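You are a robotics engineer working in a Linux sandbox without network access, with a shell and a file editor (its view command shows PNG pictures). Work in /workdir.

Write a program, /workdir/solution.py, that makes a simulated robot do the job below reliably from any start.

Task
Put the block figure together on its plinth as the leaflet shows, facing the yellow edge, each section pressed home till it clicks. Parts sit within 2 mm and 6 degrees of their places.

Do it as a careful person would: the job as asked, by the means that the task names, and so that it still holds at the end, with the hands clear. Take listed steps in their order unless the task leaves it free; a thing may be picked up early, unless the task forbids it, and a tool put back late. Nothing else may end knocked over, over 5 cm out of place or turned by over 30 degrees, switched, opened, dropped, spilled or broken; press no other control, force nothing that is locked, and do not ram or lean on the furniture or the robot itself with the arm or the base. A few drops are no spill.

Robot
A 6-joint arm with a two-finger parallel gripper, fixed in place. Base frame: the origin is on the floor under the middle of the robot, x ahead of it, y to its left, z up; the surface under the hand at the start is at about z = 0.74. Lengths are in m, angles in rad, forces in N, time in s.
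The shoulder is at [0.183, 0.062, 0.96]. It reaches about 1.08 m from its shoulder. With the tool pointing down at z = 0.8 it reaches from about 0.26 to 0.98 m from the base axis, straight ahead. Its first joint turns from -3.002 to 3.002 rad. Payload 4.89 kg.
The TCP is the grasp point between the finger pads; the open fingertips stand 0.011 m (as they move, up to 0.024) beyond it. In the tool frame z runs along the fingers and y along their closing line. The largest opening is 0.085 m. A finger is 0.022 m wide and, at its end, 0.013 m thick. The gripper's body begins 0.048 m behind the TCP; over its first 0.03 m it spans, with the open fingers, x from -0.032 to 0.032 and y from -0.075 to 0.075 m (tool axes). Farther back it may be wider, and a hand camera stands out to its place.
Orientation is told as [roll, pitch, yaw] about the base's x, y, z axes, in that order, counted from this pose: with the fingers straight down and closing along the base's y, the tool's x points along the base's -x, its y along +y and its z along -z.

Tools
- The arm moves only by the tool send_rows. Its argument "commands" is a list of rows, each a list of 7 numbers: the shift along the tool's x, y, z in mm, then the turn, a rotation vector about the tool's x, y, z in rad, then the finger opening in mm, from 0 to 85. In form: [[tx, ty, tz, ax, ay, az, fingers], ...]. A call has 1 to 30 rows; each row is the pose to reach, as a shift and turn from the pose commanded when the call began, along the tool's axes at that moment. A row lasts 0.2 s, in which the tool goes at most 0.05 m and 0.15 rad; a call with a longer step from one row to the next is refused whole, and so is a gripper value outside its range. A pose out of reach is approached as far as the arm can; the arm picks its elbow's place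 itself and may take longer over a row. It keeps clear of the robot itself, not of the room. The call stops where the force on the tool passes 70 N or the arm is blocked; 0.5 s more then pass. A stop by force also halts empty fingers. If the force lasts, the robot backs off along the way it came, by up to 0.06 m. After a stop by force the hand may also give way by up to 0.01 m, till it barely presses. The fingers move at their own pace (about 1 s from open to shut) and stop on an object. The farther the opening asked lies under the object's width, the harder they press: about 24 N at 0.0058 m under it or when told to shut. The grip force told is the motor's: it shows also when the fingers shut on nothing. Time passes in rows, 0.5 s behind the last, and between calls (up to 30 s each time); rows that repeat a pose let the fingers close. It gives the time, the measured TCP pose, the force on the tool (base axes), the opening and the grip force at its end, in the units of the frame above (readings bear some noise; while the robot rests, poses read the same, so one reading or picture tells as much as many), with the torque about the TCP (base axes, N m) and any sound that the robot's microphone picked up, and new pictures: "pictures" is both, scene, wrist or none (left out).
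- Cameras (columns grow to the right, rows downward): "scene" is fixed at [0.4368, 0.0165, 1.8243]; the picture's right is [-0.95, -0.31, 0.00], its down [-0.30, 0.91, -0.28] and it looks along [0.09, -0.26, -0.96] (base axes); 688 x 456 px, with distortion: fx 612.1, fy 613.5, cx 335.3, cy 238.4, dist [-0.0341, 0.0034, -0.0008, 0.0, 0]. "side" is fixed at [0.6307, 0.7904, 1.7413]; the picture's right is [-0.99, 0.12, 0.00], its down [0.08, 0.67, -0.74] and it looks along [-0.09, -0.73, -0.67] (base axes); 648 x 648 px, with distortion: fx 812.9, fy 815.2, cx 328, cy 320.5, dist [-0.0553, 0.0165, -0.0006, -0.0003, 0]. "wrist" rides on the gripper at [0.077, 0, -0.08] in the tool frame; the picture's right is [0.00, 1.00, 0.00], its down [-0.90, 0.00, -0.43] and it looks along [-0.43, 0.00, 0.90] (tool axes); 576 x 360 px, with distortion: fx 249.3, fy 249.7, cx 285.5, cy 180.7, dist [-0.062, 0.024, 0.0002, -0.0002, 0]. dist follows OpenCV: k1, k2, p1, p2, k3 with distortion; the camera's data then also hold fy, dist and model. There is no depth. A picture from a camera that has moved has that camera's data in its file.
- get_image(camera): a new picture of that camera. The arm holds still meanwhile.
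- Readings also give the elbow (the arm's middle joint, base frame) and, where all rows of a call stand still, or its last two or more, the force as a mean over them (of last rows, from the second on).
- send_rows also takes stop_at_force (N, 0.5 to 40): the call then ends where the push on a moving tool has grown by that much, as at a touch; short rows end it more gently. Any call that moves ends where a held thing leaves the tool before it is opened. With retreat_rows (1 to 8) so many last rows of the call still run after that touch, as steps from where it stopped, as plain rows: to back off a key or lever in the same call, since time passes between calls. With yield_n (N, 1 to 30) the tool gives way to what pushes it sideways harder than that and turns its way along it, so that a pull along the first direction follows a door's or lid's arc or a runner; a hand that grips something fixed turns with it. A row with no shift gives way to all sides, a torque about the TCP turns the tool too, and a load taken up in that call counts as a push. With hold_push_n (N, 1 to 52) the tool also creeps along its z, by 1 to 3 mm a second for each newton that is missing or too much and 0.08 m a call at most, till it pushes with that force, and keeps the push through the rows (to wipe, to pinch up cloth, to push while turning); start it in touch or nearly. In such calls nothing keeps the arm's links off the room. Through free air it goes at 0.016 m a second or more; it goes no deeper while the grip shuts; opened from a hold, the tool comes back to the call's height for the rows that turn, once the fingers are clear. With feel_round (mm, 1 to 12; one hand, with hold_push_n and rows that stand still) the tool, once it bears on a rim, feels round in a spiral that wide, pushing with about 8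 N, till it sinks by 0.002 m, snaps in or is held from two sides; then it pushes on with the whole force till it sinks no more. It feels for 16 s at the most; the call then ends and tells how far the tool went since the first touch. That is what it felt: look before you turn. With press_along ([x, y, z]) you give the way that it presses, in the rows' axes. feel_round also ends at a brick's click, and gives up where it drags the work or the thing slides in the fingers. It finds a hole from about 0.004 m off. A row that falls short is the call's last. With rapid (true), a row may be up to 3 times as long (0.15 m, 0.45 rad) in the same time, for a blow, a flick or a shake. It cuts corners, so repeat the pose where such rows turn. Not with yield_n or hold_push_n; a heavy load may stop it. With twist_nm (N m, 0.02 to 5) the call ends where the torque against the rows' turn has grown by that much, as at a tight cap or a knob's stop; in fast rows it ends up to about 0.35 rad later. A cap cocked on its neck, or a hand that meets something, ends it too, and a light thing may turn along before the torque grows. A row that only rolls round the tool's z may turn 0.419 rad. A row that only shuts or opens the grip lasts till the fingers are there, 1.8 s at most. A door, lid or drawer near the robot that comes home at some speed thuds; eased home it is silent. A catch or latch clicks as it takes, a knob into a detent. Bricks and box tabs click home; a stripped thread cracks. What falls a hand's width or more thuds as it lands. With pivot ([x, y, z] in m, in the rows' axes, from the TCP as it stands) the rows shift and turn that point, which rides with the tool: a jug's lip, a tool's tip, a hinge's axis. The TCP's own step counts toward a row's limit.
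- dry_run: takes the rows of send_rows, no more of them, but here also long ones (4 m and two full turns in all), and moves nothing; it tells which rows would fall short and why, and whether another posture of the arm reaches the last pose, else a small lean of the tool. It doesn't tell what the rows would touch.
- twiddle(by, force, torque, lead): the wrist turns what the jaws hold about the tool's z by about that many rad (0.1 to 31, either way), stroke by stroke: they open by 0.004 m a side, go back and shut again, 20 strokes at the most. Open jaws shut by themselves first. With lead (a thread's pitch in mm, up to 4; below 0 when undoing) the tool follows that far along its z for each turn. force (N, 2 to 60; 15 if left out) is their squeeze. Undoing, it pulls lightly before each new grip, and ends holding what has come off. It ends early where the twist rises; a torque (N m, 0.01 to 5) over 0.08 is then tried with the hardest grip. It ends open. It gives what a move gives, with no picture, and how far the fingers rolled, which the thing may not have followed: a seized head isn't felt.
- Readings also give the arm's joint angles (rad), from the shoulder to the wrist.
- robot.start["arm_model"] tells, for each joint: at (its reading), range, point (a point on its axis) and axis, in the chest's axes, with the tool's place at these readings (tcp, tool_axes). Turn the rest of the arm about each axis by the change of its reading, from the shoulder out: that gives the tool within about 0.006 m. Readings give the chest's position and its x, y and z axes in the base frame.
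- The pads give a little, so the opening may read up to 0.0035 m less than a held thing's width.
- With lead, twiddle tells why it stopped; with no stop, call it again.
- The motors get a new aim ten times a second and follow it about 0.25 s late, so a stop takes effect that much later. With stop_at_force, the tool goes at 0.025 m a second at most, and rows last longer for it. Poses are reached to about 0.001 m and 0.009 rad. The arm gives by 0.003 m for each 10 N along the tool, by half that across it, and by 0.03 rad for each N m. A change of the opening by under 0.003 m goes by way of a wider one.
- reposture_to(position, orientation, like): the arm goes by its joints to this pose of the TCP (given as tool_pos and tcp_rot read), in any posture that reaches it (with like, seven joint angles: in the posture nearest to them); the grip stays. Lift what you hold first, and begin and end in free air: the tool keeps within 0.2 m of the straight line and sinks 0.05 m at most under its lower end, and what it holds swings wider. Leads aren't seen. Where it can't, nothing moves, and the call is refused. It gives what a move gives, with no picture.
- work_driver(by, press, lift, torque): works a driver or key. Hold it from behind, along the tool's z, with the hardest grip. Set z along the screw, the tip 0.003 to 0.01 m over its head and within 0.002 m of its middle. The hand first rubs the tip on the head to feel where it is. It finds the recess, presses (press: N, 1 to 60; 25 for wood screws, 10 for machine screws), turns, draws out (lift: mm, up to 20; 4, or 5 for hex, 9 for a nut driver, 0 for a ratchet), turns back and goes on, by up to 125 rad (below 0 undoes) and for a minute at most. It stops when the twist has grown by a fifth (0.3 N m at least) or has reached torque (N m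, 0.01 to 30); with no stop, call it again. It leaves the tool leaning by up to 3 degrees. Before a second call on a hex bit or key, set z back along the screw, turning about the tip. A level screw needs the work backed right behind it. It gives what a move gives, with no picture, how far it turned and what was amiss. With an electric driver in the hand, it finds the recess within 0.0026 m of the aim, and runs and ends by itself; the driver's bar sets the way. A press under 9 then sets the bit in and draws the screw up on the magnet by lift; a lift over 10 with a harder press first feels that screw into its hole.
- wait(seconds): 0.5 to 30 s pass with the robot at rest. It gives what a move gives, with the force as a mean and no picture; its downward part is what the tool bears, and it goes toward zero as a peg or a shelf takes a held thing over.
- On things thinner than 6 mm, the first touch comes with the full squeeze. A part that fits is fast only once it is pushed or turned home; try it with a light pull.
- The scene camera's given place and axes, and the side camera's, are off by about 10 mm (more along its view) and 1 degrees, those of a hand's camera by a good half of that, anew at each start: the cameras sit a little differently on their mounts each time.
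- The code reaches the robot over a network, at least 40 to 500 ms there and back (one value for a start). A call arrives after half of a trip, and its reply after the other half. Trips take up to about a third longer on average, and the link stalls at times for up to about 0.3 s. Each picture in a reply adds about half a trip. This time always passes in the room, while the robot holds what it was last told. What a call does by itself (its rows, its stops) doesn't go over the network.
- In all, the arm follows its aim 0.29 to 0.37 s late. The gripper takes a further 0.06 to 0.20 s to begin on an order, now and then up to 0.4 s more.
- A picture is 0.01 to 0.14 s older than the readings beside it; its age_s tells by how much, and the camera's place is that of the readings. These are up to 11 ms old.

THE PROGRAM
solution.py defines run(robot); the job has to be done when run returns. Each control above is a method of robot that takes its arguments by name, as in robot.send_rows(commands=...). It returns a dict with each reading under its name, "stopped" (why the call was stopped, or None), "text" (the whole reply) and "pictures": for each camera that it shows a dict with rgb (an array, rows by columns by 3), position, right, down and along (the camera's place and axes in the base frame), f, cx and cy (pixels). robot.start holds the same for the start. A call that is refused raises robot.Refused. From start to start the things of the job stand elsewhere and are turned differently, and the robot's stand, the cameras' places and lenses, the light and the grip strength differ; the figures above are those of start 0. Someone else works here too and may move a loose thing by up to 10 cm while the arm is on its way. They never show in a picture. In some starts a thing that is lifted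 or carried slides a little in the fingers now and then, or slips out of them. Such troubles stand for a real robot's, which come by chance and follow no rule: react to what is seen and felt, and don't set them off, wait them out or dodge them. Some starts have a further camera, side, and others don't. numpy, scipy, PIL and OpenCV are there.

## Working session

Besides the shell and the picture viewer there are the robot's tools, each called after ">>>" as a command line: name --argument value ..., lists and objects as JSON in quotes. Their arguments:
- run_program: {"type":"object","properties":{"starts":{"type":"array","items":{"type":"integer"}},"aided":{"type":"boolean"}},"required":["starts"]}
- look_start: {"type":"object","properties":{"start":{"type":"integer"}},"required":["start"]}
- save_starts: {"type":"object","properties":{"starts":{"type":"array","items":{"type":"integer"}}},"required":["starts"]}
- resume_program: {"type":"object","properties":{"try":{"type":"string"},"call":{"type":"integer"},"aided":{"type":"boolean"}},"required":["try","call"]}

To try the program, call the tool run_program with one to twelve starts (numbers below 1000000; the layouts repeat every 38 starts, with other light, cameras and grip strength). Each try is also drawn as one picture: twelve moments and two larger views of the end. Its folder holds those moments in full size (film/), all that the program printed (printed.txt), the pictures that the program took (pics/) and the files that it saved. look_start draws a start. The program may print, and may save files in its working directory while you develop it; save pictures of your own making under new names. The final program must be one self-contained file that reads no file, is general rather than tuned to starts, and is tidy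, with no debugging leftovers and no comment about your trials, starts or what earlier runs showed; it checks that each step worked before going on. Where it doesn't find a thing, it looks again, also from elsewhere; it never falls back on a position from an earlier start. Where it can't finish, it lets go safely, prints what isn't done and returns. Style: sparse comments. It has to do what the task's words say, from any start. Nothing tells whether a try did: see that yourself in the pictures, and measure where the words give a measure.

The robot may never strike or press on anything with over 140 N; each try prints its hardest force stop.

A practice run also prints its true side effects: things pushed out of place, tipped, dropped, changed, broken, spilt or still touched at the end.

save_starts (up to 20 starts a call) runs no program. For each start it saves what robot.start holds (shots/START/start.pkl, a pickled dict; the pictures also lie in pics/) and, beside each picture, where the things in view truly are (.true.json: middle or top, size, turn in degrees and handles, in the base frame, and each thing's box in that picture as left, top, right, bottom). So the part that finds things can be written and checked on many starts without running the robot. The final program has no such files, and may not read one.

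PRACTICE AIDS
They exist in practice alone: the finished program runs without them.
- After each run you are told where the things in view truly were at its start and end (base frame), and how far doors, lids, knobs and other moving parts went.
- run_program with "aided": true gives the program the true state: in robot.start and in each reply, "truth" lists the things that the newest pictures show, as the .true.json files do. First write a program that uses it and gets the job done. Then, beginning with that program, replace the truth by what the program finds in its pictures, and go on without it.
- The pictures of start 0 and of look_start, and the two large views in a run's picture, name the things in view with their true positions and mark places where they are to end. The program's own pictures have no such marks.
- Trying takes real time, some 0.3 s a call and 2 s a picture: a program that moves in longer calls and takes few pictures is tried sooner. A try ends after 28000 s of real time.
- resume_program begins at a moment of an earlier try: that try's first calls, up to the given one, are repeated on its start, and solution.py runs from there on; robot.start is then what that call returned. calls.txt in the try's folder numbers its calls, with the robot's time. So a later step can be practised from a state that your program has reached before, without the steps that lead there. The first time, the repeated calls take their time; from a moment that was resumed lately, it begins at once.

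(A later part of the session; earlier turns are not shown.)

```bash
cd /workdir && cat src/g_plan.py
```

```text
# ---------------------------------------------------------------- planning

LENS = np.array([0.077, 0, -0.08])
HAND_BODY = np.array([[[-0.032, -0.075, -0.078], [0.032, 0.075, -0.048]], [[-0.041, -0.045, -0.2], [0.041, 0.045, -0.078]],
                      [[-0.056, -0.028, -0.14], [0, 0.028, -0.083]], [[0, -0.008, -0.125], [0.07, 0.008, -0.09]],
                      [[0.064, -0.017, -0.111], [0.102, 0.017, -0.074]]])
APPROACH, SLIDE = 0.055, 0.008
SIDE_STEPS = np.array([[0, 0, 0]] + [rot(EZ * a) @ EX * d for d in (0.05, 0.09, 0.14) for a in np.arange(8) * 45 * DEG])
Hold = collections.namedtuple('Hold', 'pose width cost give', defaults=[2.5 * MM])


@functools.lru_cache(256)
def hand_boxes(opening, closed):
    """The hand, with all the room that its fingers sweep between two openings, and the corners of all that."""
    fingers = np.array([finger_boxes(opening), finger_boxes(closed)])[:, [0, 1, 2, 3, 5, 6, 7, 8]]
    boxes = np.concatenate([np.stack([fingers[:, :, 0].min(0), fingers[:, :, 1].max(0)], 1), HAND_BODY])
    return boxes, np.concatenate([grid(*box.T) for box in boxes])


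def slant(T):
    """How far the tool leans from straight down."""
    return np.pi - lean(T)


def backed(T, distance):
    return shifted(T, -distance * T[:3, 2])


@functools.lru_cache(None)
def holds(shape):
    """The ways to pinch a shape between two opposite sides, each as the tool's pose in the shape's frame."""
    found = []
    for a, b, c in ((1, 0, 2), (0, 1, 2), (2, 0, 1)):
        closing = np.eye(3)[a]
        cells = grid(*[[0] if k == a else np.arange(shape.low[k] + MM, shape.high[k], 2 * MM) for k in range(3)])
        within = ((cells.T[[b, c]] > shape.boxes[:, 0][:, [b, c], None]) & (cells.T[[b, c]] < shape.boxes[:, 1][:, [b, c], None])).all(1)
        low = np.where(within, shape.boxes[:, 0, a, None], 1).min(0)
        high = np.where(within, shape.boxes[:, 1, a, None], -1).max(0)
        cells, low, high = cells[low < high], low[low < high], high[low < high]
        firm = shape.colour_at(cells + np.outer(high - MM, closing)) != PEG
        for pitch in np.arange(24) * 15 * DEG:
            along = rot(closing * pitch) @ -np.eye(3)[c]
            axes = np.c_[cross(closing, along), closing, along]
            u, v = cells @ axes[:, 0], cells @ along
            for offset in shape.centre @ axes[:, 0] + np.array([0, -4, 4, -9, 9, -16, 16, -26, 26]) * MM:
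                first = v[np.abs(u - offset) < 0.034].min() - MM
                for tip in np.arange(min(v.max() - 3 * MM, first + 0.05), first + 6 * MM, -3 * MM):
                    swept = (np.abs(u - offset) < 0.0125) & (v < tip + 1.5 * MM)
                    if not swept.any():
                        continue
                    near, far = low[swept].min(), high[swept].max()
                    touch = firm & (np.abs(u - offset) < 0.011) & (v < tip) & (v > tip - 0.036) & (low < near + 1e-4) & (high > far - 1e-4)
                    area, width = touch.sum() * 4, far - near
                    if area < 70 or not 0.012 < width < 0.073:
                        continue
                    middle = cells[touch].mean(0)
                    lever = abs(middle[b] - shape.centre[b] / 2)
                    cost = 200 / area + lever / 0.012 + abs(offset - middle @ axes[:, 0]) / 0.03 + (0.1, 0, 1.5)[a]
                    T = pose(axes @ [offset, (near + far) / 2, tip - tip_reach(width)], axes)
                    found += [Hold(T, width, cost), Hold(T @ pose(axes=rot(EZ * np.pi)), width, cost)]
    return sorted(found, key=lambda hold: hold.cost)


def rough_holds(part, outward):
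    """Pinches that need not be square to the part, for one that stands too far off or too hemmed in for a proper hold."""
    found, firm = [], part.shape.skin[:, 2] < part.shape.high[2] - (PEG_HEIGHT - 0.1) * MM
    for turn, tilt in grid(np.arange(24) * 15 * DEG, np.array([0, 25, 37, 45, 53]) * DEG):
        axes = part.pose[:3, :3].T @ rot(EZ * (outward + turn)) @ rot(-EY * tilt) @ TOOL_DOWN
        points, mass = part.shape.skin @ axes, part.shape.mass @ axes
        for offset, depth in grid(mass[0] + np.array([0, -8, 8, -16, 16]) * MM, np.array([18, 26, 34, 42]) * MM):
            tip = points[np.abs(points[:, 0] - offset) < 0.034, 2].min() + depth
            within = (np.abs(points[:, 0] - offset) < 0.0125) & (points[:, 2] < tip)
            swept = points[within & firm]
            if len(swept) > 20 and np.ptp(points[within, 1]) < np.ptp(swept[:, 1]) + MM:
                near, far = swept[swept[:, 1].argmin()], swept[swept[:, 1].argmax()]
                width = far[1] - near[1]
                if 0.016 < width < 0.07 and min(near[2], far[2]) < tip - 6 * MM:
                    T = pose(axes @ [offset, (near[1] + far[1]) / 2, tip - tip_reach(width)], axes)
                    cost = (np.linalg.norm(T[:3, 3] - part.shape.mass) + abs(near[2] - far[2])) / 0.012 + 0.03 / depth
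                    found += [Hold(T @ pose(axes=rot(EZ * a)), width, cost, width - 0.012) for a in (0, np.pi)]
    return found


class Room:
    """The obstacles of a scene as points, each with a radius; `held` is a shape with its pose in the hand."""

    def __init__(self, scene, arm, *but, held=None):
        self.scene, self.arm, self.held = scene, arm, held
        self.pieces = scene.pieces(*but)
        groups = [(apply(T, shape.skin), 0.0) for shape, T in self.pieces] + [(scene.cloth, 0.0)]
        x, y, z = MAT.high
        rim = np.r_[grid(np.arange(-x, x, 0.005), [-y, y], [z]), grid([-x, x], np.arange(-y, y, 0.005), [z])]
        groups.append((apply(scene.mat.pose, rim), 0.0))
        if scene.leaflet.pose is not None:
            sheet = grid(np.linspace(-0.21, 0.21, 43), [0], np.linspace(0, 0.302, 31))
            foot = sheet[sheet[:, 2] < 0.17] @ rot(-EX * 60 * DEG).T
            groups += [(apply(scene.leaflet.pose, sheet), 5 * MM), (apply(scene.leaflet.pose, foot), 0.0)]
        self.points = np.concatenate([points for points, _ in groups])
        self.radii = np.concatenate([np.full(len(points), radius) for points, radius in groups])
        self.tree = cKDTree(self.points)

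    def gap(self, T, boxes, limit):
        local = (self.points - T[:3, 3]) @ T[:3, :3]
        low, high = boxes[:, 0].min(0) - limit, boxes[:, 1].max(0) + limit
        near = np.flatnonzero(np.abs(local[:, 2] - (low[2] + high[2]) / 2) < (high[2] - low[2]) / 2)
        near = near[((local[near] > low) & (local[near] < high)).all(1)]
        return (box_distance(boxes, local[near]) - self.radii[near]).min(initial=limit)

    def height(self, T, points):
        world = apply(T, points)
        return (world[:, 2] - self.scene.ground(world, 2 * MM)).min()

    def clearance(self, T, opening, closed=None, limit=0.02):
        """The least gap between the obstacles and the arm or what it holds, which may have slid down; -1 out of reach."""
        posture = self.arm.posture(T, loose=True)
        if posture is None:
            return -1.0
        swing, _, housings = posture
        x, y, _ = apply(inv(self.scene.mat.pose), housings).T
        gap = min(self.tree.query(housings)[0].min(), housings[:, 2].min() - MAT_TOP, 0.64 - np.abs(x).max(), 0.45 - y.max()) - 0.075
        gap = min(gap, self.tree.query(self.arm.forearm(swing, housings[-1]), distance_upper_bound=0.1)[0].min() - 0.068)
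        boxes, corners = hand_boxes(round(opening, 3), round(opening if closed is None else closed, 3))
        gap = min(gap, self.height(T, corners) + MM)
        if gap > 0:
            gap = min(gap, self.gap(T, boxes, limit))
        if gap > 0 and self.held is not None:
            gap = min(gap, self.gap(shifted(T, -SLIDE * EZ) @ self.held[1], self.held[0].boxes, limit))
        return gap

    def hidden(self, eye, points, pieces):
        return sum((entry(shape.boxes, apply(inv(T), eye), (points - eye) @ T[:3, :3])[0] < 0.85).sum() for shape, T in pieces)

    def access(self, T, width):
        """The cost of opening and shutting the fingers at a pose, with the best opening; the cost is infinite if they don't fit."""
        if not self.arm.reaches(T, backed(T, APPROACH)):
            return np.inf, 0.085
        best = (-1.0, 0.085)
        for play in (7 * MM, 4.5 * MM, 3 * MM):
            opening = min(width + 2 * play, 0.085)
            room = min(self.clearance(T, opening, width, limit=0.008), (opening - width) / 2)
            for distance in (0.015, 0.035, APPROACH):
                if room > max(best[0], 0):
                    room = min(room, self.clearance(backed(T, distance), opening, limit=0.008))
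            best = max(best, (room, opening))
            if room >= 4 * MM or room < -6 * MM:
                break
        if best[0] < 0.8 * MM:
            return np.inf, 0.085
        lens = apply(backed(T, 0.03), LENS)
        blind = min(self.hidden(lens, T[None, :3, 3], self.pieces), 1) + max(1 - self.tree.query(lens)[0] / 0.08, 0)
        return 4 * max(1 - best[0] / (5 * MM), 0) ** 2 + 0.02 * self.arm.posture(T)[1] ** 2 + 1.5 * blind, best[1]

    def placing(self, grasp, width, targets):
        """The cost, target and opening with which a held shape is best left at one of the targets."""
        best = (np.inf, None, None)
        for target in targets:
            T = target @ inv(grasp)
            if self.height(T, hand_boxes(round(width, 3), round(width, 3))[1]) < 0:
                break
            cost, opening = self.access(T, width)
            if cost < best[0]:
                best = (cost, target, opening)
            if cost < 0.06:
                break
        return best

    def best_hold(self, part, options, targets, pick_slant=62 * DEG, place_slant=62 * DEG):
        """The cost, hold and opening with which a part is best taken to one of the targets, which all lean alike."""
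        best = (np.inf, None, None)
        if not options or not targets:
            return best
        poses = np.array([hold.pose for hold in options])
        picks, places = (np.arccos(np.clip(-poses[:, :3, 2] @ T[2, :3], -1, 1)) for T in (part.pose, targets[0]))
        costs = np.array([hold.cost for hold in options]) + 1.2 * picks + 1.8 * places
        for failed in part.failed:
            costs += 1.5 * np.exp(-np.linalg.norm(poses[:, :3, 3] - failed[:3, 3], axis=1) / 0.01 - np.abs(poses - failed)[:, :3, :3].max((1, 2)) / 0.5)
        costs[(picks > pick_slant) | (places > place_slant)] = np.inf
        for k in np.argsort(costs):
            if costs[k] >= best[0] - 0.05:
                break
            cost, opening = self.access(part.pose @ poses[k], options[k].width)
            if costs[k] + cost < best[0]:
                cost += costs[k] + self.placing(inv(poses[k]), options[k].width, targets)[0]
                if cost < best[0]:
                    best = (cost, options[k], opening)
        return best

    def free_poses(self, shape, turn, near):
        """Poses for a shape on the roomiest parts of the mat; one that lies there can be got at from its top."""
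        cells = apply(self.scene.mat.pose, grid(np.arange(-0.3, 0.3, 0.01), np.arange(-0.14, 0.14, 0.01), [MAT.high[2]]))
        cells = cells[self.scene.mat_margin(cells) > shape.radius + 5 * MM]
        space = self.floor_plan.query(cells[:, :2])[0] - shape.radius
        reach = np.linalg.norm((cells - self.arm.base)[:, :2], axis=1)
        score = np.minimum(space, 0.06) - 0.05 * np.linalg.norm(cells - near, axis=1) - 0.12 * np.abs(reach - 0.56)
        found = []
        for _ in range(3):
            spot = cells[score.argmax()]
            score[np.linalg.norm(cells - spot, axis=1) < 0.07] = -np.inf
            for a in np.arange(12) * 30 * DEG:
                T = shape.standing(rot(EZ * a) @ turn, spot, MAT_TOP)
                again = pose(spot + 0.025 * EZ, rot(EZ * heading_of(T[:3, 2])) @ rot(EY * 55 * DEG) @ TOOL_DOWN)
                if self.gap(T, shape.boxes, 0.02) > 6 * MM and (lean(T) < 1 or self.arm.reaches(again) and self.clearance(again, 0.06) > 0):
                    found.append(T)
        return found

    def floor_plan(self):
        return cKDTree(self.points[self.points[:, 2] > MAT_TOP + 2 * MM, :2])

    def between(self, A, B, step, turn):
        """Poses along a straight line that turn the way the last joint can."""
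        tilts = [pose(axes=turn_onto(-EZ, T[:3, 2])) for T in (A, B)]
        yaws = [np.arctan2(*(inv(tilt) @ T)[1::-1, 0]) for tilt, T in zip(tilts, (A, B))]
        (swing_a, roll_a, _), (swing_b, roll_b, _) = self.arm.posture(A, loose=True), self.arm.posture(B, loose=True)
        wanted = swing_b - swing_a - (roll_b - roll_a)
        spin = wanted + wrap(yaws[1] - yaws[0] - wanted)
        count = int(max(np.linalg.norm(B[:3, 3] - A[:3, 3]) / step, (abs(spin) + angle_between(*tilts)) / turn)) + 1
        return [pose(A[:3, 3] + s * (B[:3, 3] - A[:3, 3]), blend(*tilts, s)[:3, :3] @ rot(EZ * spin * s) @ (inv(tilts[0]) @ A)[:3, :3])
                for s in np.arange(1, count + 1) / count]

    def at_level(self, T, level):
        """The pose brought to a level, and drawn in as far as the reach demands; None if that is not enough."""
        inward = unit((self.arm.base - T[:3, 3]) * [1, 1, 0])
        moved = (shifted(T, EZ * (level - T[2, 3]) + inward * pull) for pull in np.arange(0, 0.2, 0.02))
        return next((T for T in moved if self.arm.posture(T, loose=True) is not None), None)

    def route(self, start, goal, margin, *openings):
        """The corners of a short clear way, or None. A load is carried low, and over the mat."""
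        ends = (start, goal)
        gaps = [self.clearance(T, *openings) for T in ends]
        if min(gaps) == -1:
            return None
        corners = hand_boxes(round(openings[0], 3), round(openings[-1], 3))[1]
        if self.held is not None:
            corners = np.r_[corners, apply(self.held[1], self.held[0].corners)]
        floors = [self.height(T, corners) for T in ends]

        def fits(T, floor):
            away = [np.linalg.norm(T[:3, 3] - end[:3, 3]) for end in ends]
            need = min(margin, *(min(0.6 * gap, gap - MM) + 0.1 * d for gap, d in zip(gaps, away)))
            floor = min(floor, *(f - 9 * MM + 0.4 * d for f, d in zip(floors, away)))
            return self.height(T, corners) >= floor and self.clearance(T, *openings) >= need

        def clear(A, B, floor=0.014):
            if B is None or self.arm.posture(B, loose=True) is None:
                return False
            poses = self.between(A, B, 0.02, 0.15)
            return all(fits(poses[k], floor) for k in sorted(range(len(poses)), key=lambda k: (len(poses) - 1 - k) % 4))

        @functools.lru_cache(None)
        def beside(end, step):
            T = shifted(ends[end], SIDE_STEPS[step])
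            over_mat = self.held is None or self.scene.mat_margin(T[:3, 3]) > 0.02
            return T if step == 0 or over_mat and clear(ends[end], T) else None

        @functools.lru_cache(None)
        def porch(end, step, level):
            T = beside(end, step)
            corner = None if T is None else self.at_level(T, level)
            return [ends[end], T, corner] if T is not None and clear(T, corner) else None

        def rate(z):
            return 1 + (0 if self.held is None else 20) * np.maximum(z - MAT_TOP - 0.04, 0)

        steps = np.arange(len(SIDE_STEPS))
        options = grid(steps, steps, [start[2, 3], goal[2, 3], *np.arange(0.79, max(start[2, 3], goal[2, 3], 1.1) + 0.06, 0.02)])
        levels, sides = options[:, 2], [SIDE_STEPS[options[:, end].astype(int)] for end in (0, 1)]
        costs = np.linalg.norm((start[:3, 3] + sides[0] - goal[:3, 3] - sides[1])[:, :2], axis=1) * rate(levels)
        for T, side, detour in zip(ends, sides, (1.0, 1.0 if self.held is None else 0.05)):
            costs += np.linalg.norm(side, axis=1) * rate(T[2, 3]) + detour * side.any(1) + np.abs(levels - T[2, 3]) * rate((levels + T[2, 3]) / 2)
        options = options[np.argsort(costs, kind='stable')]
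        for lowest in (0, max(start[2, 3], goal[2, 3]), levels.max()):
            ways = ((porch(0, int(i), level), porch(1, int(j), level)) for i, j, level in options if level >= lowest)
            for out, back in itertools.islice(filter(all, ways), 300):
                if clear(out[-1], back[-1], 0.06 if self.held is None else 0.028):
                    way = out + back[::-1]
                    return [B for A, B in zip([None] + way, way) if A is None or not np.allclose(A, B, atol=1e-4)]
        return None

    def viewpoints(self, target, heading, distance, tilt, radius):
        """Tool poses from which the camera sees a target past the load, those nearest to the wanted line of sight first."""
        options = grid(np.arange(-11, 13) * 15 * DEG, np.array([0, -12, 12, 24]) * DEG, [1, 1.2, 1.5, 1.9])
        pieces = [(shape, T) for shape, T in self.pieces + self.scene.leaflet.pieces if np.linalg.norm(shape.middle(T) - target) > radius]
        for turn, extra, farther in options[np.argsort(np.abs(options - [0, 0, 1]) @ [1.0, 1.5, 1.2])]:
            face = rot(EZ * (heading + turn))
            eye = target + face @ rot(-EY * (tilt + extra)) @ (EZ + (0 if self.held is None else 0.5) * EY) * distance * farther
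            axes = face @ rot(-EY * (tilt + extra - (19 if self.held is None else 5) * DEG)) @ TOOL_DOWN
            T = pose(eye - axes @ LENS, axes)
            marks = target + min(0.6 * radius, 0.03) * np.array([EX, -EX, EY, -EY, 0 * EZ])
            if self.arm.reaches(T) and self.hidden(eye, marks, pieces) <= 1 and self.clearance(T, 0.085) >= 0.018:
                yield T
```

```bash
cd /workdir && cat src/h_build.py
```

```text
# ---------------------------------------------------------------- the job

SURVEY = [(-0.34, -0.07, 60), (-0.34, 0.13, 25), (-0.12, 0.13, -25), (0.12, 0.13, 25),
          (0.34, 0.13, -25), (0.34, -0.07, -60), (0.12, -0.09, -25), (-0.12, -0.09, 25)]
ARRIVAL, HOVER = 0.026 + SLIDE, 0.014


class Builder:
    def __init__(self, robot):
        self.arm, self.scene = Arm(robot), Scene()
        self.lens, self.mount = inv(self.arm.tool) @ camera_pose(robot.start['pictures']['wrist']), np.eye(4)
        self.held = self.grasp = self.imprint = None

    # moving and looking

    @property
    def load(self):
        return [] if self.held is None else [(self.held.shape, self.arm.tool @ self.grasp)]

    @property
    def room(self):
        return Room(self.scene, self.arm, held=None if self.held is None else (self.held.shape, self.grasp))

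    def travel(self, goal, opening=0.085):
        """Goes to a pose by a clear way; False if there is none."""
        arm, room, empty = self.arm, self.room, self.held is None
        openings = arm.width, opening if empty else arm.width
        for last in (False, False, True):
            cramped = room.clearance(arm.tool, *openings) < 2 * MM and not last
            if not (cramped and empty and abs(opening - arm.width) > 3 * MM):
                way = room.route(arm.tool, goal, 0.016, *openings) or room.route(arm.tool, goal, 0.006, *openings)
                if way is not None or not cramped:
                    break
            arm.line(backed(arm.tool, 0.025) if empty else shifted(arm.tool, 0.025 * EZ), 0.005, stop_at_force=5)
        if way is None:
            return False
        if empty:
            arm.opening = opening
        pace = (0.06, 0.3) if empty else (0.022, 0.13)
        if arm.follow([T for A, B in zip(way, way[1:]) for T in room.between(A, B, *pace) + [B]], rapid=empty):
            raise Trouble('the hand was stopped on its way' if empty else 'the carry was cut short')
        return True

    def look(self):
        """Takes a picture, and notes which loose parts it shows to be gone from their places."""
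        arm, scene = self.arm, self.scene
        view = View(arm.picture('wrist'), self.mount, arm.tool @ self.lens, arm.tool, arm.width, self.load)
        scene.doubted |= {part for part in scene.loose if part.pose is not None
                          and scene.agreement(view, part.shape, part.pose, scene.pieces(part)) < -0.3}
        return view

    def outward(self, place):
        return heading_of(place - self.arm.base)

    def look_at(self, target, heading, distance, tilt=30 * DEG, radius=0.0):
        """A list with a picture of the target, empty if the hand can't get anywhere that shows it."""
        for T in itertools.islice(self.room.viewpoints(target, heading, distance, tilt, radius), 8):
            if self.travel(T):
                return [self.look()]
        return []

    def survey(self, sense=1):
        mat = self.scene.mat.pose
        stops = [(apply(mat, np.array([x, y, 0.02])), heading_of(mat[:3, 1]) + sense * turn * DEG) for x, y, turn in SURVEY]
        first = np.argmin([np.linalg.norm(target - self.arm.tool[:3, 3]) for target, _ in stops])
        return [view for stop in stops[first:] + stops[:first] for view in self.look_at(*stop, 0.3, 14 * DEG)]

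    # finding things

    def explore(self):
        """Finds the mat, the plinth and the parts, and on them how the wrist camera really sits."""
        scene, figure = self.scene, self.scene.figure
        overview = View(self.arm.picture('scene'), np.eye(4))
        if not scene.find_mat([overview]) and not scene.find_mat([View(self.arm.picture('scene'), np.eye(4)), self.look()]):
            raise Trouble('the mat was not found')
        scene.find_leaflet([overview])
        views = self.survey()
        scene.correct_mat(views)
        if scene.seek(figure, views, least=0.3)[0] < 0.3:
            views += self.survey(-1)
            if scene.seek(figure, views, least=0.2)[0] < 0.2:
                raise Trouble('the plinth was not found')
        for turn in (-85 * DEG, 0, 85 * DEG):
            views += self.look_at(figure.middle, self.outward(figure.middle) + turn, 0.19, radius=0.1)
        figure.slack = FLAT * [1, 1, 30, 10, 10, 1]
        refine(views, [figure, scene.mat], windows=(14, 10, 6, 4, 3), calibrate=True)
        scene.seek(figure, views, [figure.middle])
        refine(views, [figure, scene.mat], windows=(4, 3), calibrate=True)
        scene.take_stock(views)
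        refine(views, [figure, scene.mat] + [part for part in scene.loose if part.pose is not None], windows=(3, 3), calibrate=True)
        refine([overview], [Body(shape, T, FLAT * 1e-3) for shape, T in scene.pieces() + scene.mat.pieces], windows=(12, 8, 5, 3), calibrate=True)
        scene.find_leaflet(views + [overview])
        scene.find_cloth(views + [overview])
        for part in scene.loose:
            if part.pose is None:
                self.find_in(part, views)

    def find_in(self, part, views, spots=()):
        """Searches the pictures for a part, then looks closely at whatever else in them might be it."""
        scene = self.scene
        if scene.seek(part, views, least=SURE)[0] > SURE:
            return True
        known = scene.pieces(*scene.doubted)
        for spot in [*scene.spots(part.shape, [Clues(view, known) for view in views], 3), *spots]:
            close = [view for turn in (-0.7, 0.7) for view in self.look_at(spot, self.outward(spot) + turn, 0.18, 22 * DEG, 0.03)]
            if scene.seek(part, close, [spot])[0] > LIKELY:
                return True
        return False

    def search(self, part):
        """Looks for a part around the place where it was last, then over the whole table."""
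        scene, last = self.scene, None if part.pose is None else part.middle
        part.pose = None
        scene.doubted.discard(part)
        if last is not None:
            views = [view for turn in (-0.6, 0.6) for view in self.look_at(last, self.outward(last) + turn, 0.28, 14 * DEG, 0.03)]
            if views and self.find_in(part, views, [last]):
                return True
        for sense in (1, -1):
            views = self.survey(sense)
            if not self.track_figure(views):
                self.find_figure()
            if sense < 0:
                for side in (-EY, EY):
                    views += self.look_at(scene.figure.middle, heading_of(scene.figure.pose[:3, :3] @ side), 0.25, 40 * DEG, 0.25)
                scene.take_stock(views)
            if part.pose is not None or self.find_in(part, views):
                return True
        return False

    def track_figure(self, views, least=LIKELY):
        """Fits the figure to new pictures; False if they don't bear it out."""
        if not views:
            return False
        figure, others = self.scene.figure, self.scene.pieces(self.scene.figure)
        seen = Body(PLINTH, figure.pose, figure.slack, riders=figure.riders)
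        refine(views, [seen], others, (8, 5, 3, 3))
        quality, amount = judge(views, seen, others)
        if quality > least and amount > 0.06:
            figure.pose = seen.pose
        return figure.pose is seen.pose

    def find_figure(self):
        """Looks at the figure from farther off, in case it has been moved."""
        scene, figure, views = self.scene, self.scene.figure, []
        for turn in (0.5, -0.5, 1.4, -1.4):
            views += self.look_at(figure.middle, self.outward(figure.middle) + turn, 0.32, 28 * DEG, 0.25)
            if len(views) > 1 and (self.track_figure(views) or scene.seek(figure, views)[0] > LIKELY):
                return
        if not self.track_figure(views, 0.25):
            raise Trouble('the figure was not found')

    def sight_figure(self, hover):
        """Finds the figure from over a seat; from beside it where the load is in the way, or else from farther off."""
        for aside in (0, 0.055, -0.055):
            if self.travel(hover @ pose(EY * aside)) and self.track_figure([self.gauge()]):
                return
        self.find_figure()

    def inspect(self, part):
        """Looks at a part from near by, from more sides if need be, till its pose is certain; returns the pictures."""
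        scene, shape, views, quality = self.scene, part.shape, [], 0
        heading = heading_of(part.pose[:3, 1] + part.pose[:3, 2]) + 20 * DEG
        heading -= np.pi * round(wrap(heading - self.outward(part.middle)) / np.pi)
        side = -np.sign(wrap(heading - self.outward(part.middle)))
        for turn in (0, 75 * side, -75 * side, 150 * side):
            views += self.look_at(part.middle, heading + turn * DEG, 0.125 + 0.8 * shape.radius, 33 * DEG, shape.radius)
            quality, lead = scene.seek(part, views, [part.middle], least=0.3)
            if views and quality < 0.3 or quality > SURE and lead > 0.05 and (part.slack is FLAT or len(views) > 1):
                break
        if quality < LIKELY:
            scene.doubted.add(part)
            raise Trouble(f'the {part.name} is not where it was')
        return views

    def gauge(self):
        """Follows how the held part has slid between the fingers; returns the picture."""
        view = self.look()
        if self.arm.width < 8 * MM:
            raise Trouble('the part has left the fingers')
        self.grasp = self.imprint.follow(view, self.grasp)
        view.load = self.load
        return view

    # handling

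    def seats(self, part):
        return [self.scene.figure.pose @ part.goal @ S for S in part.shape.twins]

    def choose_hold(self, part, install, *ignored):
        """A hold that takes the part straight to its seat, or else one that leaves it better placed on the mat."""
        room, shape, leaning = Room(self.scene, self.arm, part, *ignored), part.shape, lean(part.pose)
        best = room.best_hold(part, holds(shape), self.seats(part) if install else [], 47 * DEG, 32 * DEG)
        for turn, rest in shape.releases:
            gain = lean(turn) == 0 or lean(turn) < leaning - 0.5
            price = 2 + 2 * lean(turn) + 2 * (rest > 0) + 5 * (not gain)
            if best[0] > price + 4 and (gain or turn[2] @ part.pose[2, :3] > 0.9):
                cost, hold, opening = room.best_hold(part, holds(shape), room.free_poses(shape, turn, part.middle))
                if cost + price < best[0]:
                    best = cost + price, hold, opening
        if best[1] is None and not install:
            best = room.best_hold(part, rough_holds(part, self.outward(part.middle)), room.free_poses(shape, part.pose[:3, :3], part.middle))
        return best[1:]

    def pick(self, part, install):
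        """Takes a part up; False if the fingers can't get at it."""
        arm, scene = self.arm, self.scene
        views = self.inspect(part)
        hold, opening = self.choose_hold(part, install)
        if hold is None:
            return False
        part.failed.append(hold.pose)
        if not self.travel(backed(part.pose @ hold.pose, APPROACH), opening):
            raise Trouble('there is no clear way to the part')
        view, others = self.look(), scene.pieces(part)
        alone = Body(part.shape, part.pose, part.slack)
        refine([view], [alone], others, (8, 5, 3))
        scene.settle(views + [view], part, others, (4, 3))
        quality, amount = judge([view], part, others)
        if amount > 0.15 and quality < max(0.12, judge([view], alone, others)[0] - 0.12):
            raise Trouble(f'the {part.name} has moved')
        grip = part.pose @ hold.pose
        arm.align(backed(grip, APPROACH - 0.005))
        arm.line(grip, 0.004, stop_at_force=6)
        if np.linalg.norm(arm.tool[:3, 3] - grip[:3, 3]) < 3.5 * MM:
            arm.grip(0)
        if arm.opening > 0 or not -hold.give < arm.width - hold.width < 2.5 * MM:
            self.let_go(opening)
            raise Trouble(f'the fingers did not get the {part.name}')
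        across = shifted(inv(arm.tool) @ grip, -EY * (inv(arm.tool) @ grip)[1, 3])
        self.held, self.grasp, part.pose, arm.heard = part, pose(across[:3, 3]) @ inv(hold.pose), None, ''
        self.imprint = Imprint(self.look(), part.shape, self.grasp)
        if arm.line(shifted(arm.tool, EZ * 0.025), 0.005, stop_at_force=8):
            if arm.width > 8 * MM:
                arm.line(grip, 0.004, stop_at_force=3)
                self.let_go(opening)
            raise Trouble(f'the {part.name} did not come up')
        return True

    def let_go(self, opening):
        arm = self.arm
        if self.held is not None:
            self.held.pose, self.held = arm.tool @ self.grasp, None
        arm.grip(opening)
        arm.line(backed(arm.tool, APPROACH), 0.014)

    def install(self, part):
        """Presses the held part home; False if it has to be gripped anew."""
        arm, figure = self.arm, self.scene.figure

        def over(height, aside=0.0):
            return figure.pose @ shifted(seat, np.array([aside * seat[0, 3], 0, height])) @ inv(self.grasp)

        for _ in range(4):
            seats = [T for T in self.seats(part) if slant(T @ inv(self.grasp)) < 38 * DEG]
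            _, target, opening = Room(self.scene, arm).placing(self.grasp, arm.width, seats)
            if target is None:
                return False
            seat = inv(figure.pose) @ target
            self.sight_figure(over(ARRIVAL, 0.25))
            if np.linalg.norm(over(ARRIVAL, 0.25)[:3, 3] - arm.tool[:3, 3]) > 0.012:
                if not self.travel(over(ARRIVAL, 0.25)):
                    return False
                self.gauge()
            if arm.line(over(0.02), 0.005, stop_at_force=8):
                raise Trouble('the hand was stopped')
            arm.align(over(HOVER))
            arm.line(over(-2 * MM), 0.002, stop_at_force=5)
            if not arm.clicked and arm.width > 8 * MM:
                arm.push(-figure.pose[:3, 2], 20, feel_round=3)
            if arm.clicked:
                self.scene.fix(part)
                self.let_go(opening)
                return True
            arm.line(shifted(arm.tool, over(0.02)[2, 3] * EZ - arm.tool[2, 3] * EZ), 0.005)
            arm.line(over(ARRIVAL, 0.25), 0.01)
        return False

    def confirm(self, parts, views):
        """Checks in pictures that parts that have clicked are in their seats; one found elsewhere counts as loose again."""
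        scene, figure = self.scene, self.scene.figure

        def without(part):
            return [rider for rider in figure.riders if rider[1] is not part.goal]

        def agreement(part):
            rest = Body(PLINTH, figure.pose, riders=without(part))
            return sum(scene.agreement(view, part.shape, figure.pose @ part.goal, rest.pieces) for view in views)

        for turn in (0.6, -0.6):
            self.track_figure(views)
            parts = [part for part in parts if agreement(part) < 0.15]
            if not parts:
                return
            middle = np.mean([part.shape.middle(figure.pose @ part.goal) for part in parts], 0)
            views = views + self.look_at(middle, self.outward(middle) + turn, 0.17, 35 * DEG, 0.06)
        if not self.track_figure(views):
            self.find_figure()
        for part in [part for part in parts if agreement(part) < -0.7]:
            figure.riders, part.pose = without(part), figure.pose @ part.goal
            scene.loose.append(part)
            found = self.search(part)
            if found and part.shape.gap(part.pose, figure.pose @ part.goal)[0] > 5 * MM:
                print(f'The {part.name} has come off.')
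                continue
            if not found:
                print(f'The {part.name} has clicked home, but does not show in its seat.')
            scene.fix(part)

    def set_down(self):
        """Puts the held part on a free spot of the mat, as upright as this grasp allows."""
        arm, shape = self.arm, self.held.shape
        room = Room(self.scene, arm)
        self.gauge()
        for turn in [turn for turn, _ in shape.releases if slant(pose(axes=turn) @ inv(self.grasp)) < 68 * DEG]:
            targets = room.free_poses(shape, turn, arm.tool[:3, 3])
            for _ in range(3):
                _, target, opening = room.placing(self.grasp, arm.width, targets)
                if target is None:
                    break
                if self.travel(shifted(target @ inv(self.grasp), EZ * 0.03)):
                    self.gauge()
                    arm.line(shifted(target @ inv(self.grasp), EZ * 0.012), 0.005, stop_at_force=5)
                    arm.line(shifted(target @ inv(self.grasp), EZ * -0.005), 0.002, stop_at_force=3)
                    return self.let_go(opening)
                targets = [T for T in targets if shape.gap(T, target)[0] > 0.02]
        arm.line(shifted(arm.tool, EZ * (TABLE - arm.tool[2, 3])), 0.004, stop_at_force=3)
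        self.let_go(min(arm.width + 0.012, 0.085))

    def recover(self):
        """Leaves the hand empty after a step has gone wrong."""
        for _ in range(3):
            if self.held is not None and self.arm.width < 8 * MM:
                part, self.held, place = self.held, None, self.arm.tool[:3, 3]
                part.pose = part.shape.standing(np.eye(3), place, self.scene.levels(place, self.scene.pieces())[-1])
                self.scene.doubted.add(part)
            if self.held is None:
                return
            with contextlib.suppress(Trouble):
                self.set_down()

    def make_room(self, part):
        """Moves a part that the fingers can't get at, or what is in its way, to a free spot."""
        distances = {other: np.linalg.norm(other.middle - part.middle) - other.shape.radius
                     for other in self.scene.loose if other is not part and other.pose is not None}
        near = [other for other in sorted(distances, key=distances.get)[:4] if distances[other] < 0.11]
        blocking = [other for other in near if self.choose_hold(part, True, other)[0] is not None]
        for other in dict.fromkeys([*blocking, part, *near]):
            if self.pick(other, False):
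                return self.set_down()
        raise Trouble(f'the fingers cannot get at the {part.name}')

    def add(self, part):
        scene = self.scene
        for _ in range(12):
            if part not in scene.loose:
                return
            try:
                for other in [other for other in scene.loose if other in scene.doubted]:
                    self.search(other)
                if part.pose is None and not self.search(part):
                    break
                if not self.pick(part, True):
                    self.make_room(part)
                elif self.install(part):
                    self.confirm([part], [self.look()])
                else:
                    self.set_down()
            except Trouble as trouble:
                print(f'Trying again with the {part.name}: {trouble}.')
                self.recover()
        if part in scene.loose:
            raise Trouble(f'the {part.name} could not be ' + ('found' if part.pose is None else 'fitted'))

    def build(self):
        scene, parts = self.scene, [part for step in self.scene.steps for part in step]
        self.explore()
        for _ in range(3):
            for part in parts:
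                self.add(part)
            middle = scene.figure.middle + 0.16 * EZ
            views = [view for turn in (-0.7, 0.7) for view in self.look_at(middle, self.outward(middle) + turn, 0.2, 30 * DEG, 0.2)]
            self.confirm([part for part in parts if PEG not in part.shape.cells], views)
            if not scene.loose:
                return

    def withdraw(self):
        self.recover()
        if self.scene.mat.pose is not None:
            raised = self.room.at_level(self.arm.tool, max(self.arm.tool[2, 3], 1.08))
            if raised is not None:
                self.travel(raised)


def run(robot):
    builder = Builder(robot)
    try:
        builder.build()
    except Trouble as trouble:
        print(f'Stopped: {trouble}')
    with contextlib.suppress(Trouble):
        builder.withdraw()
    left = [part.name for step in builder.scene.steps for part in step if part in builder.scene.loose]
    print('Not fitted: ' + ', '.join(left) if left else 'The figure is complete.')
```

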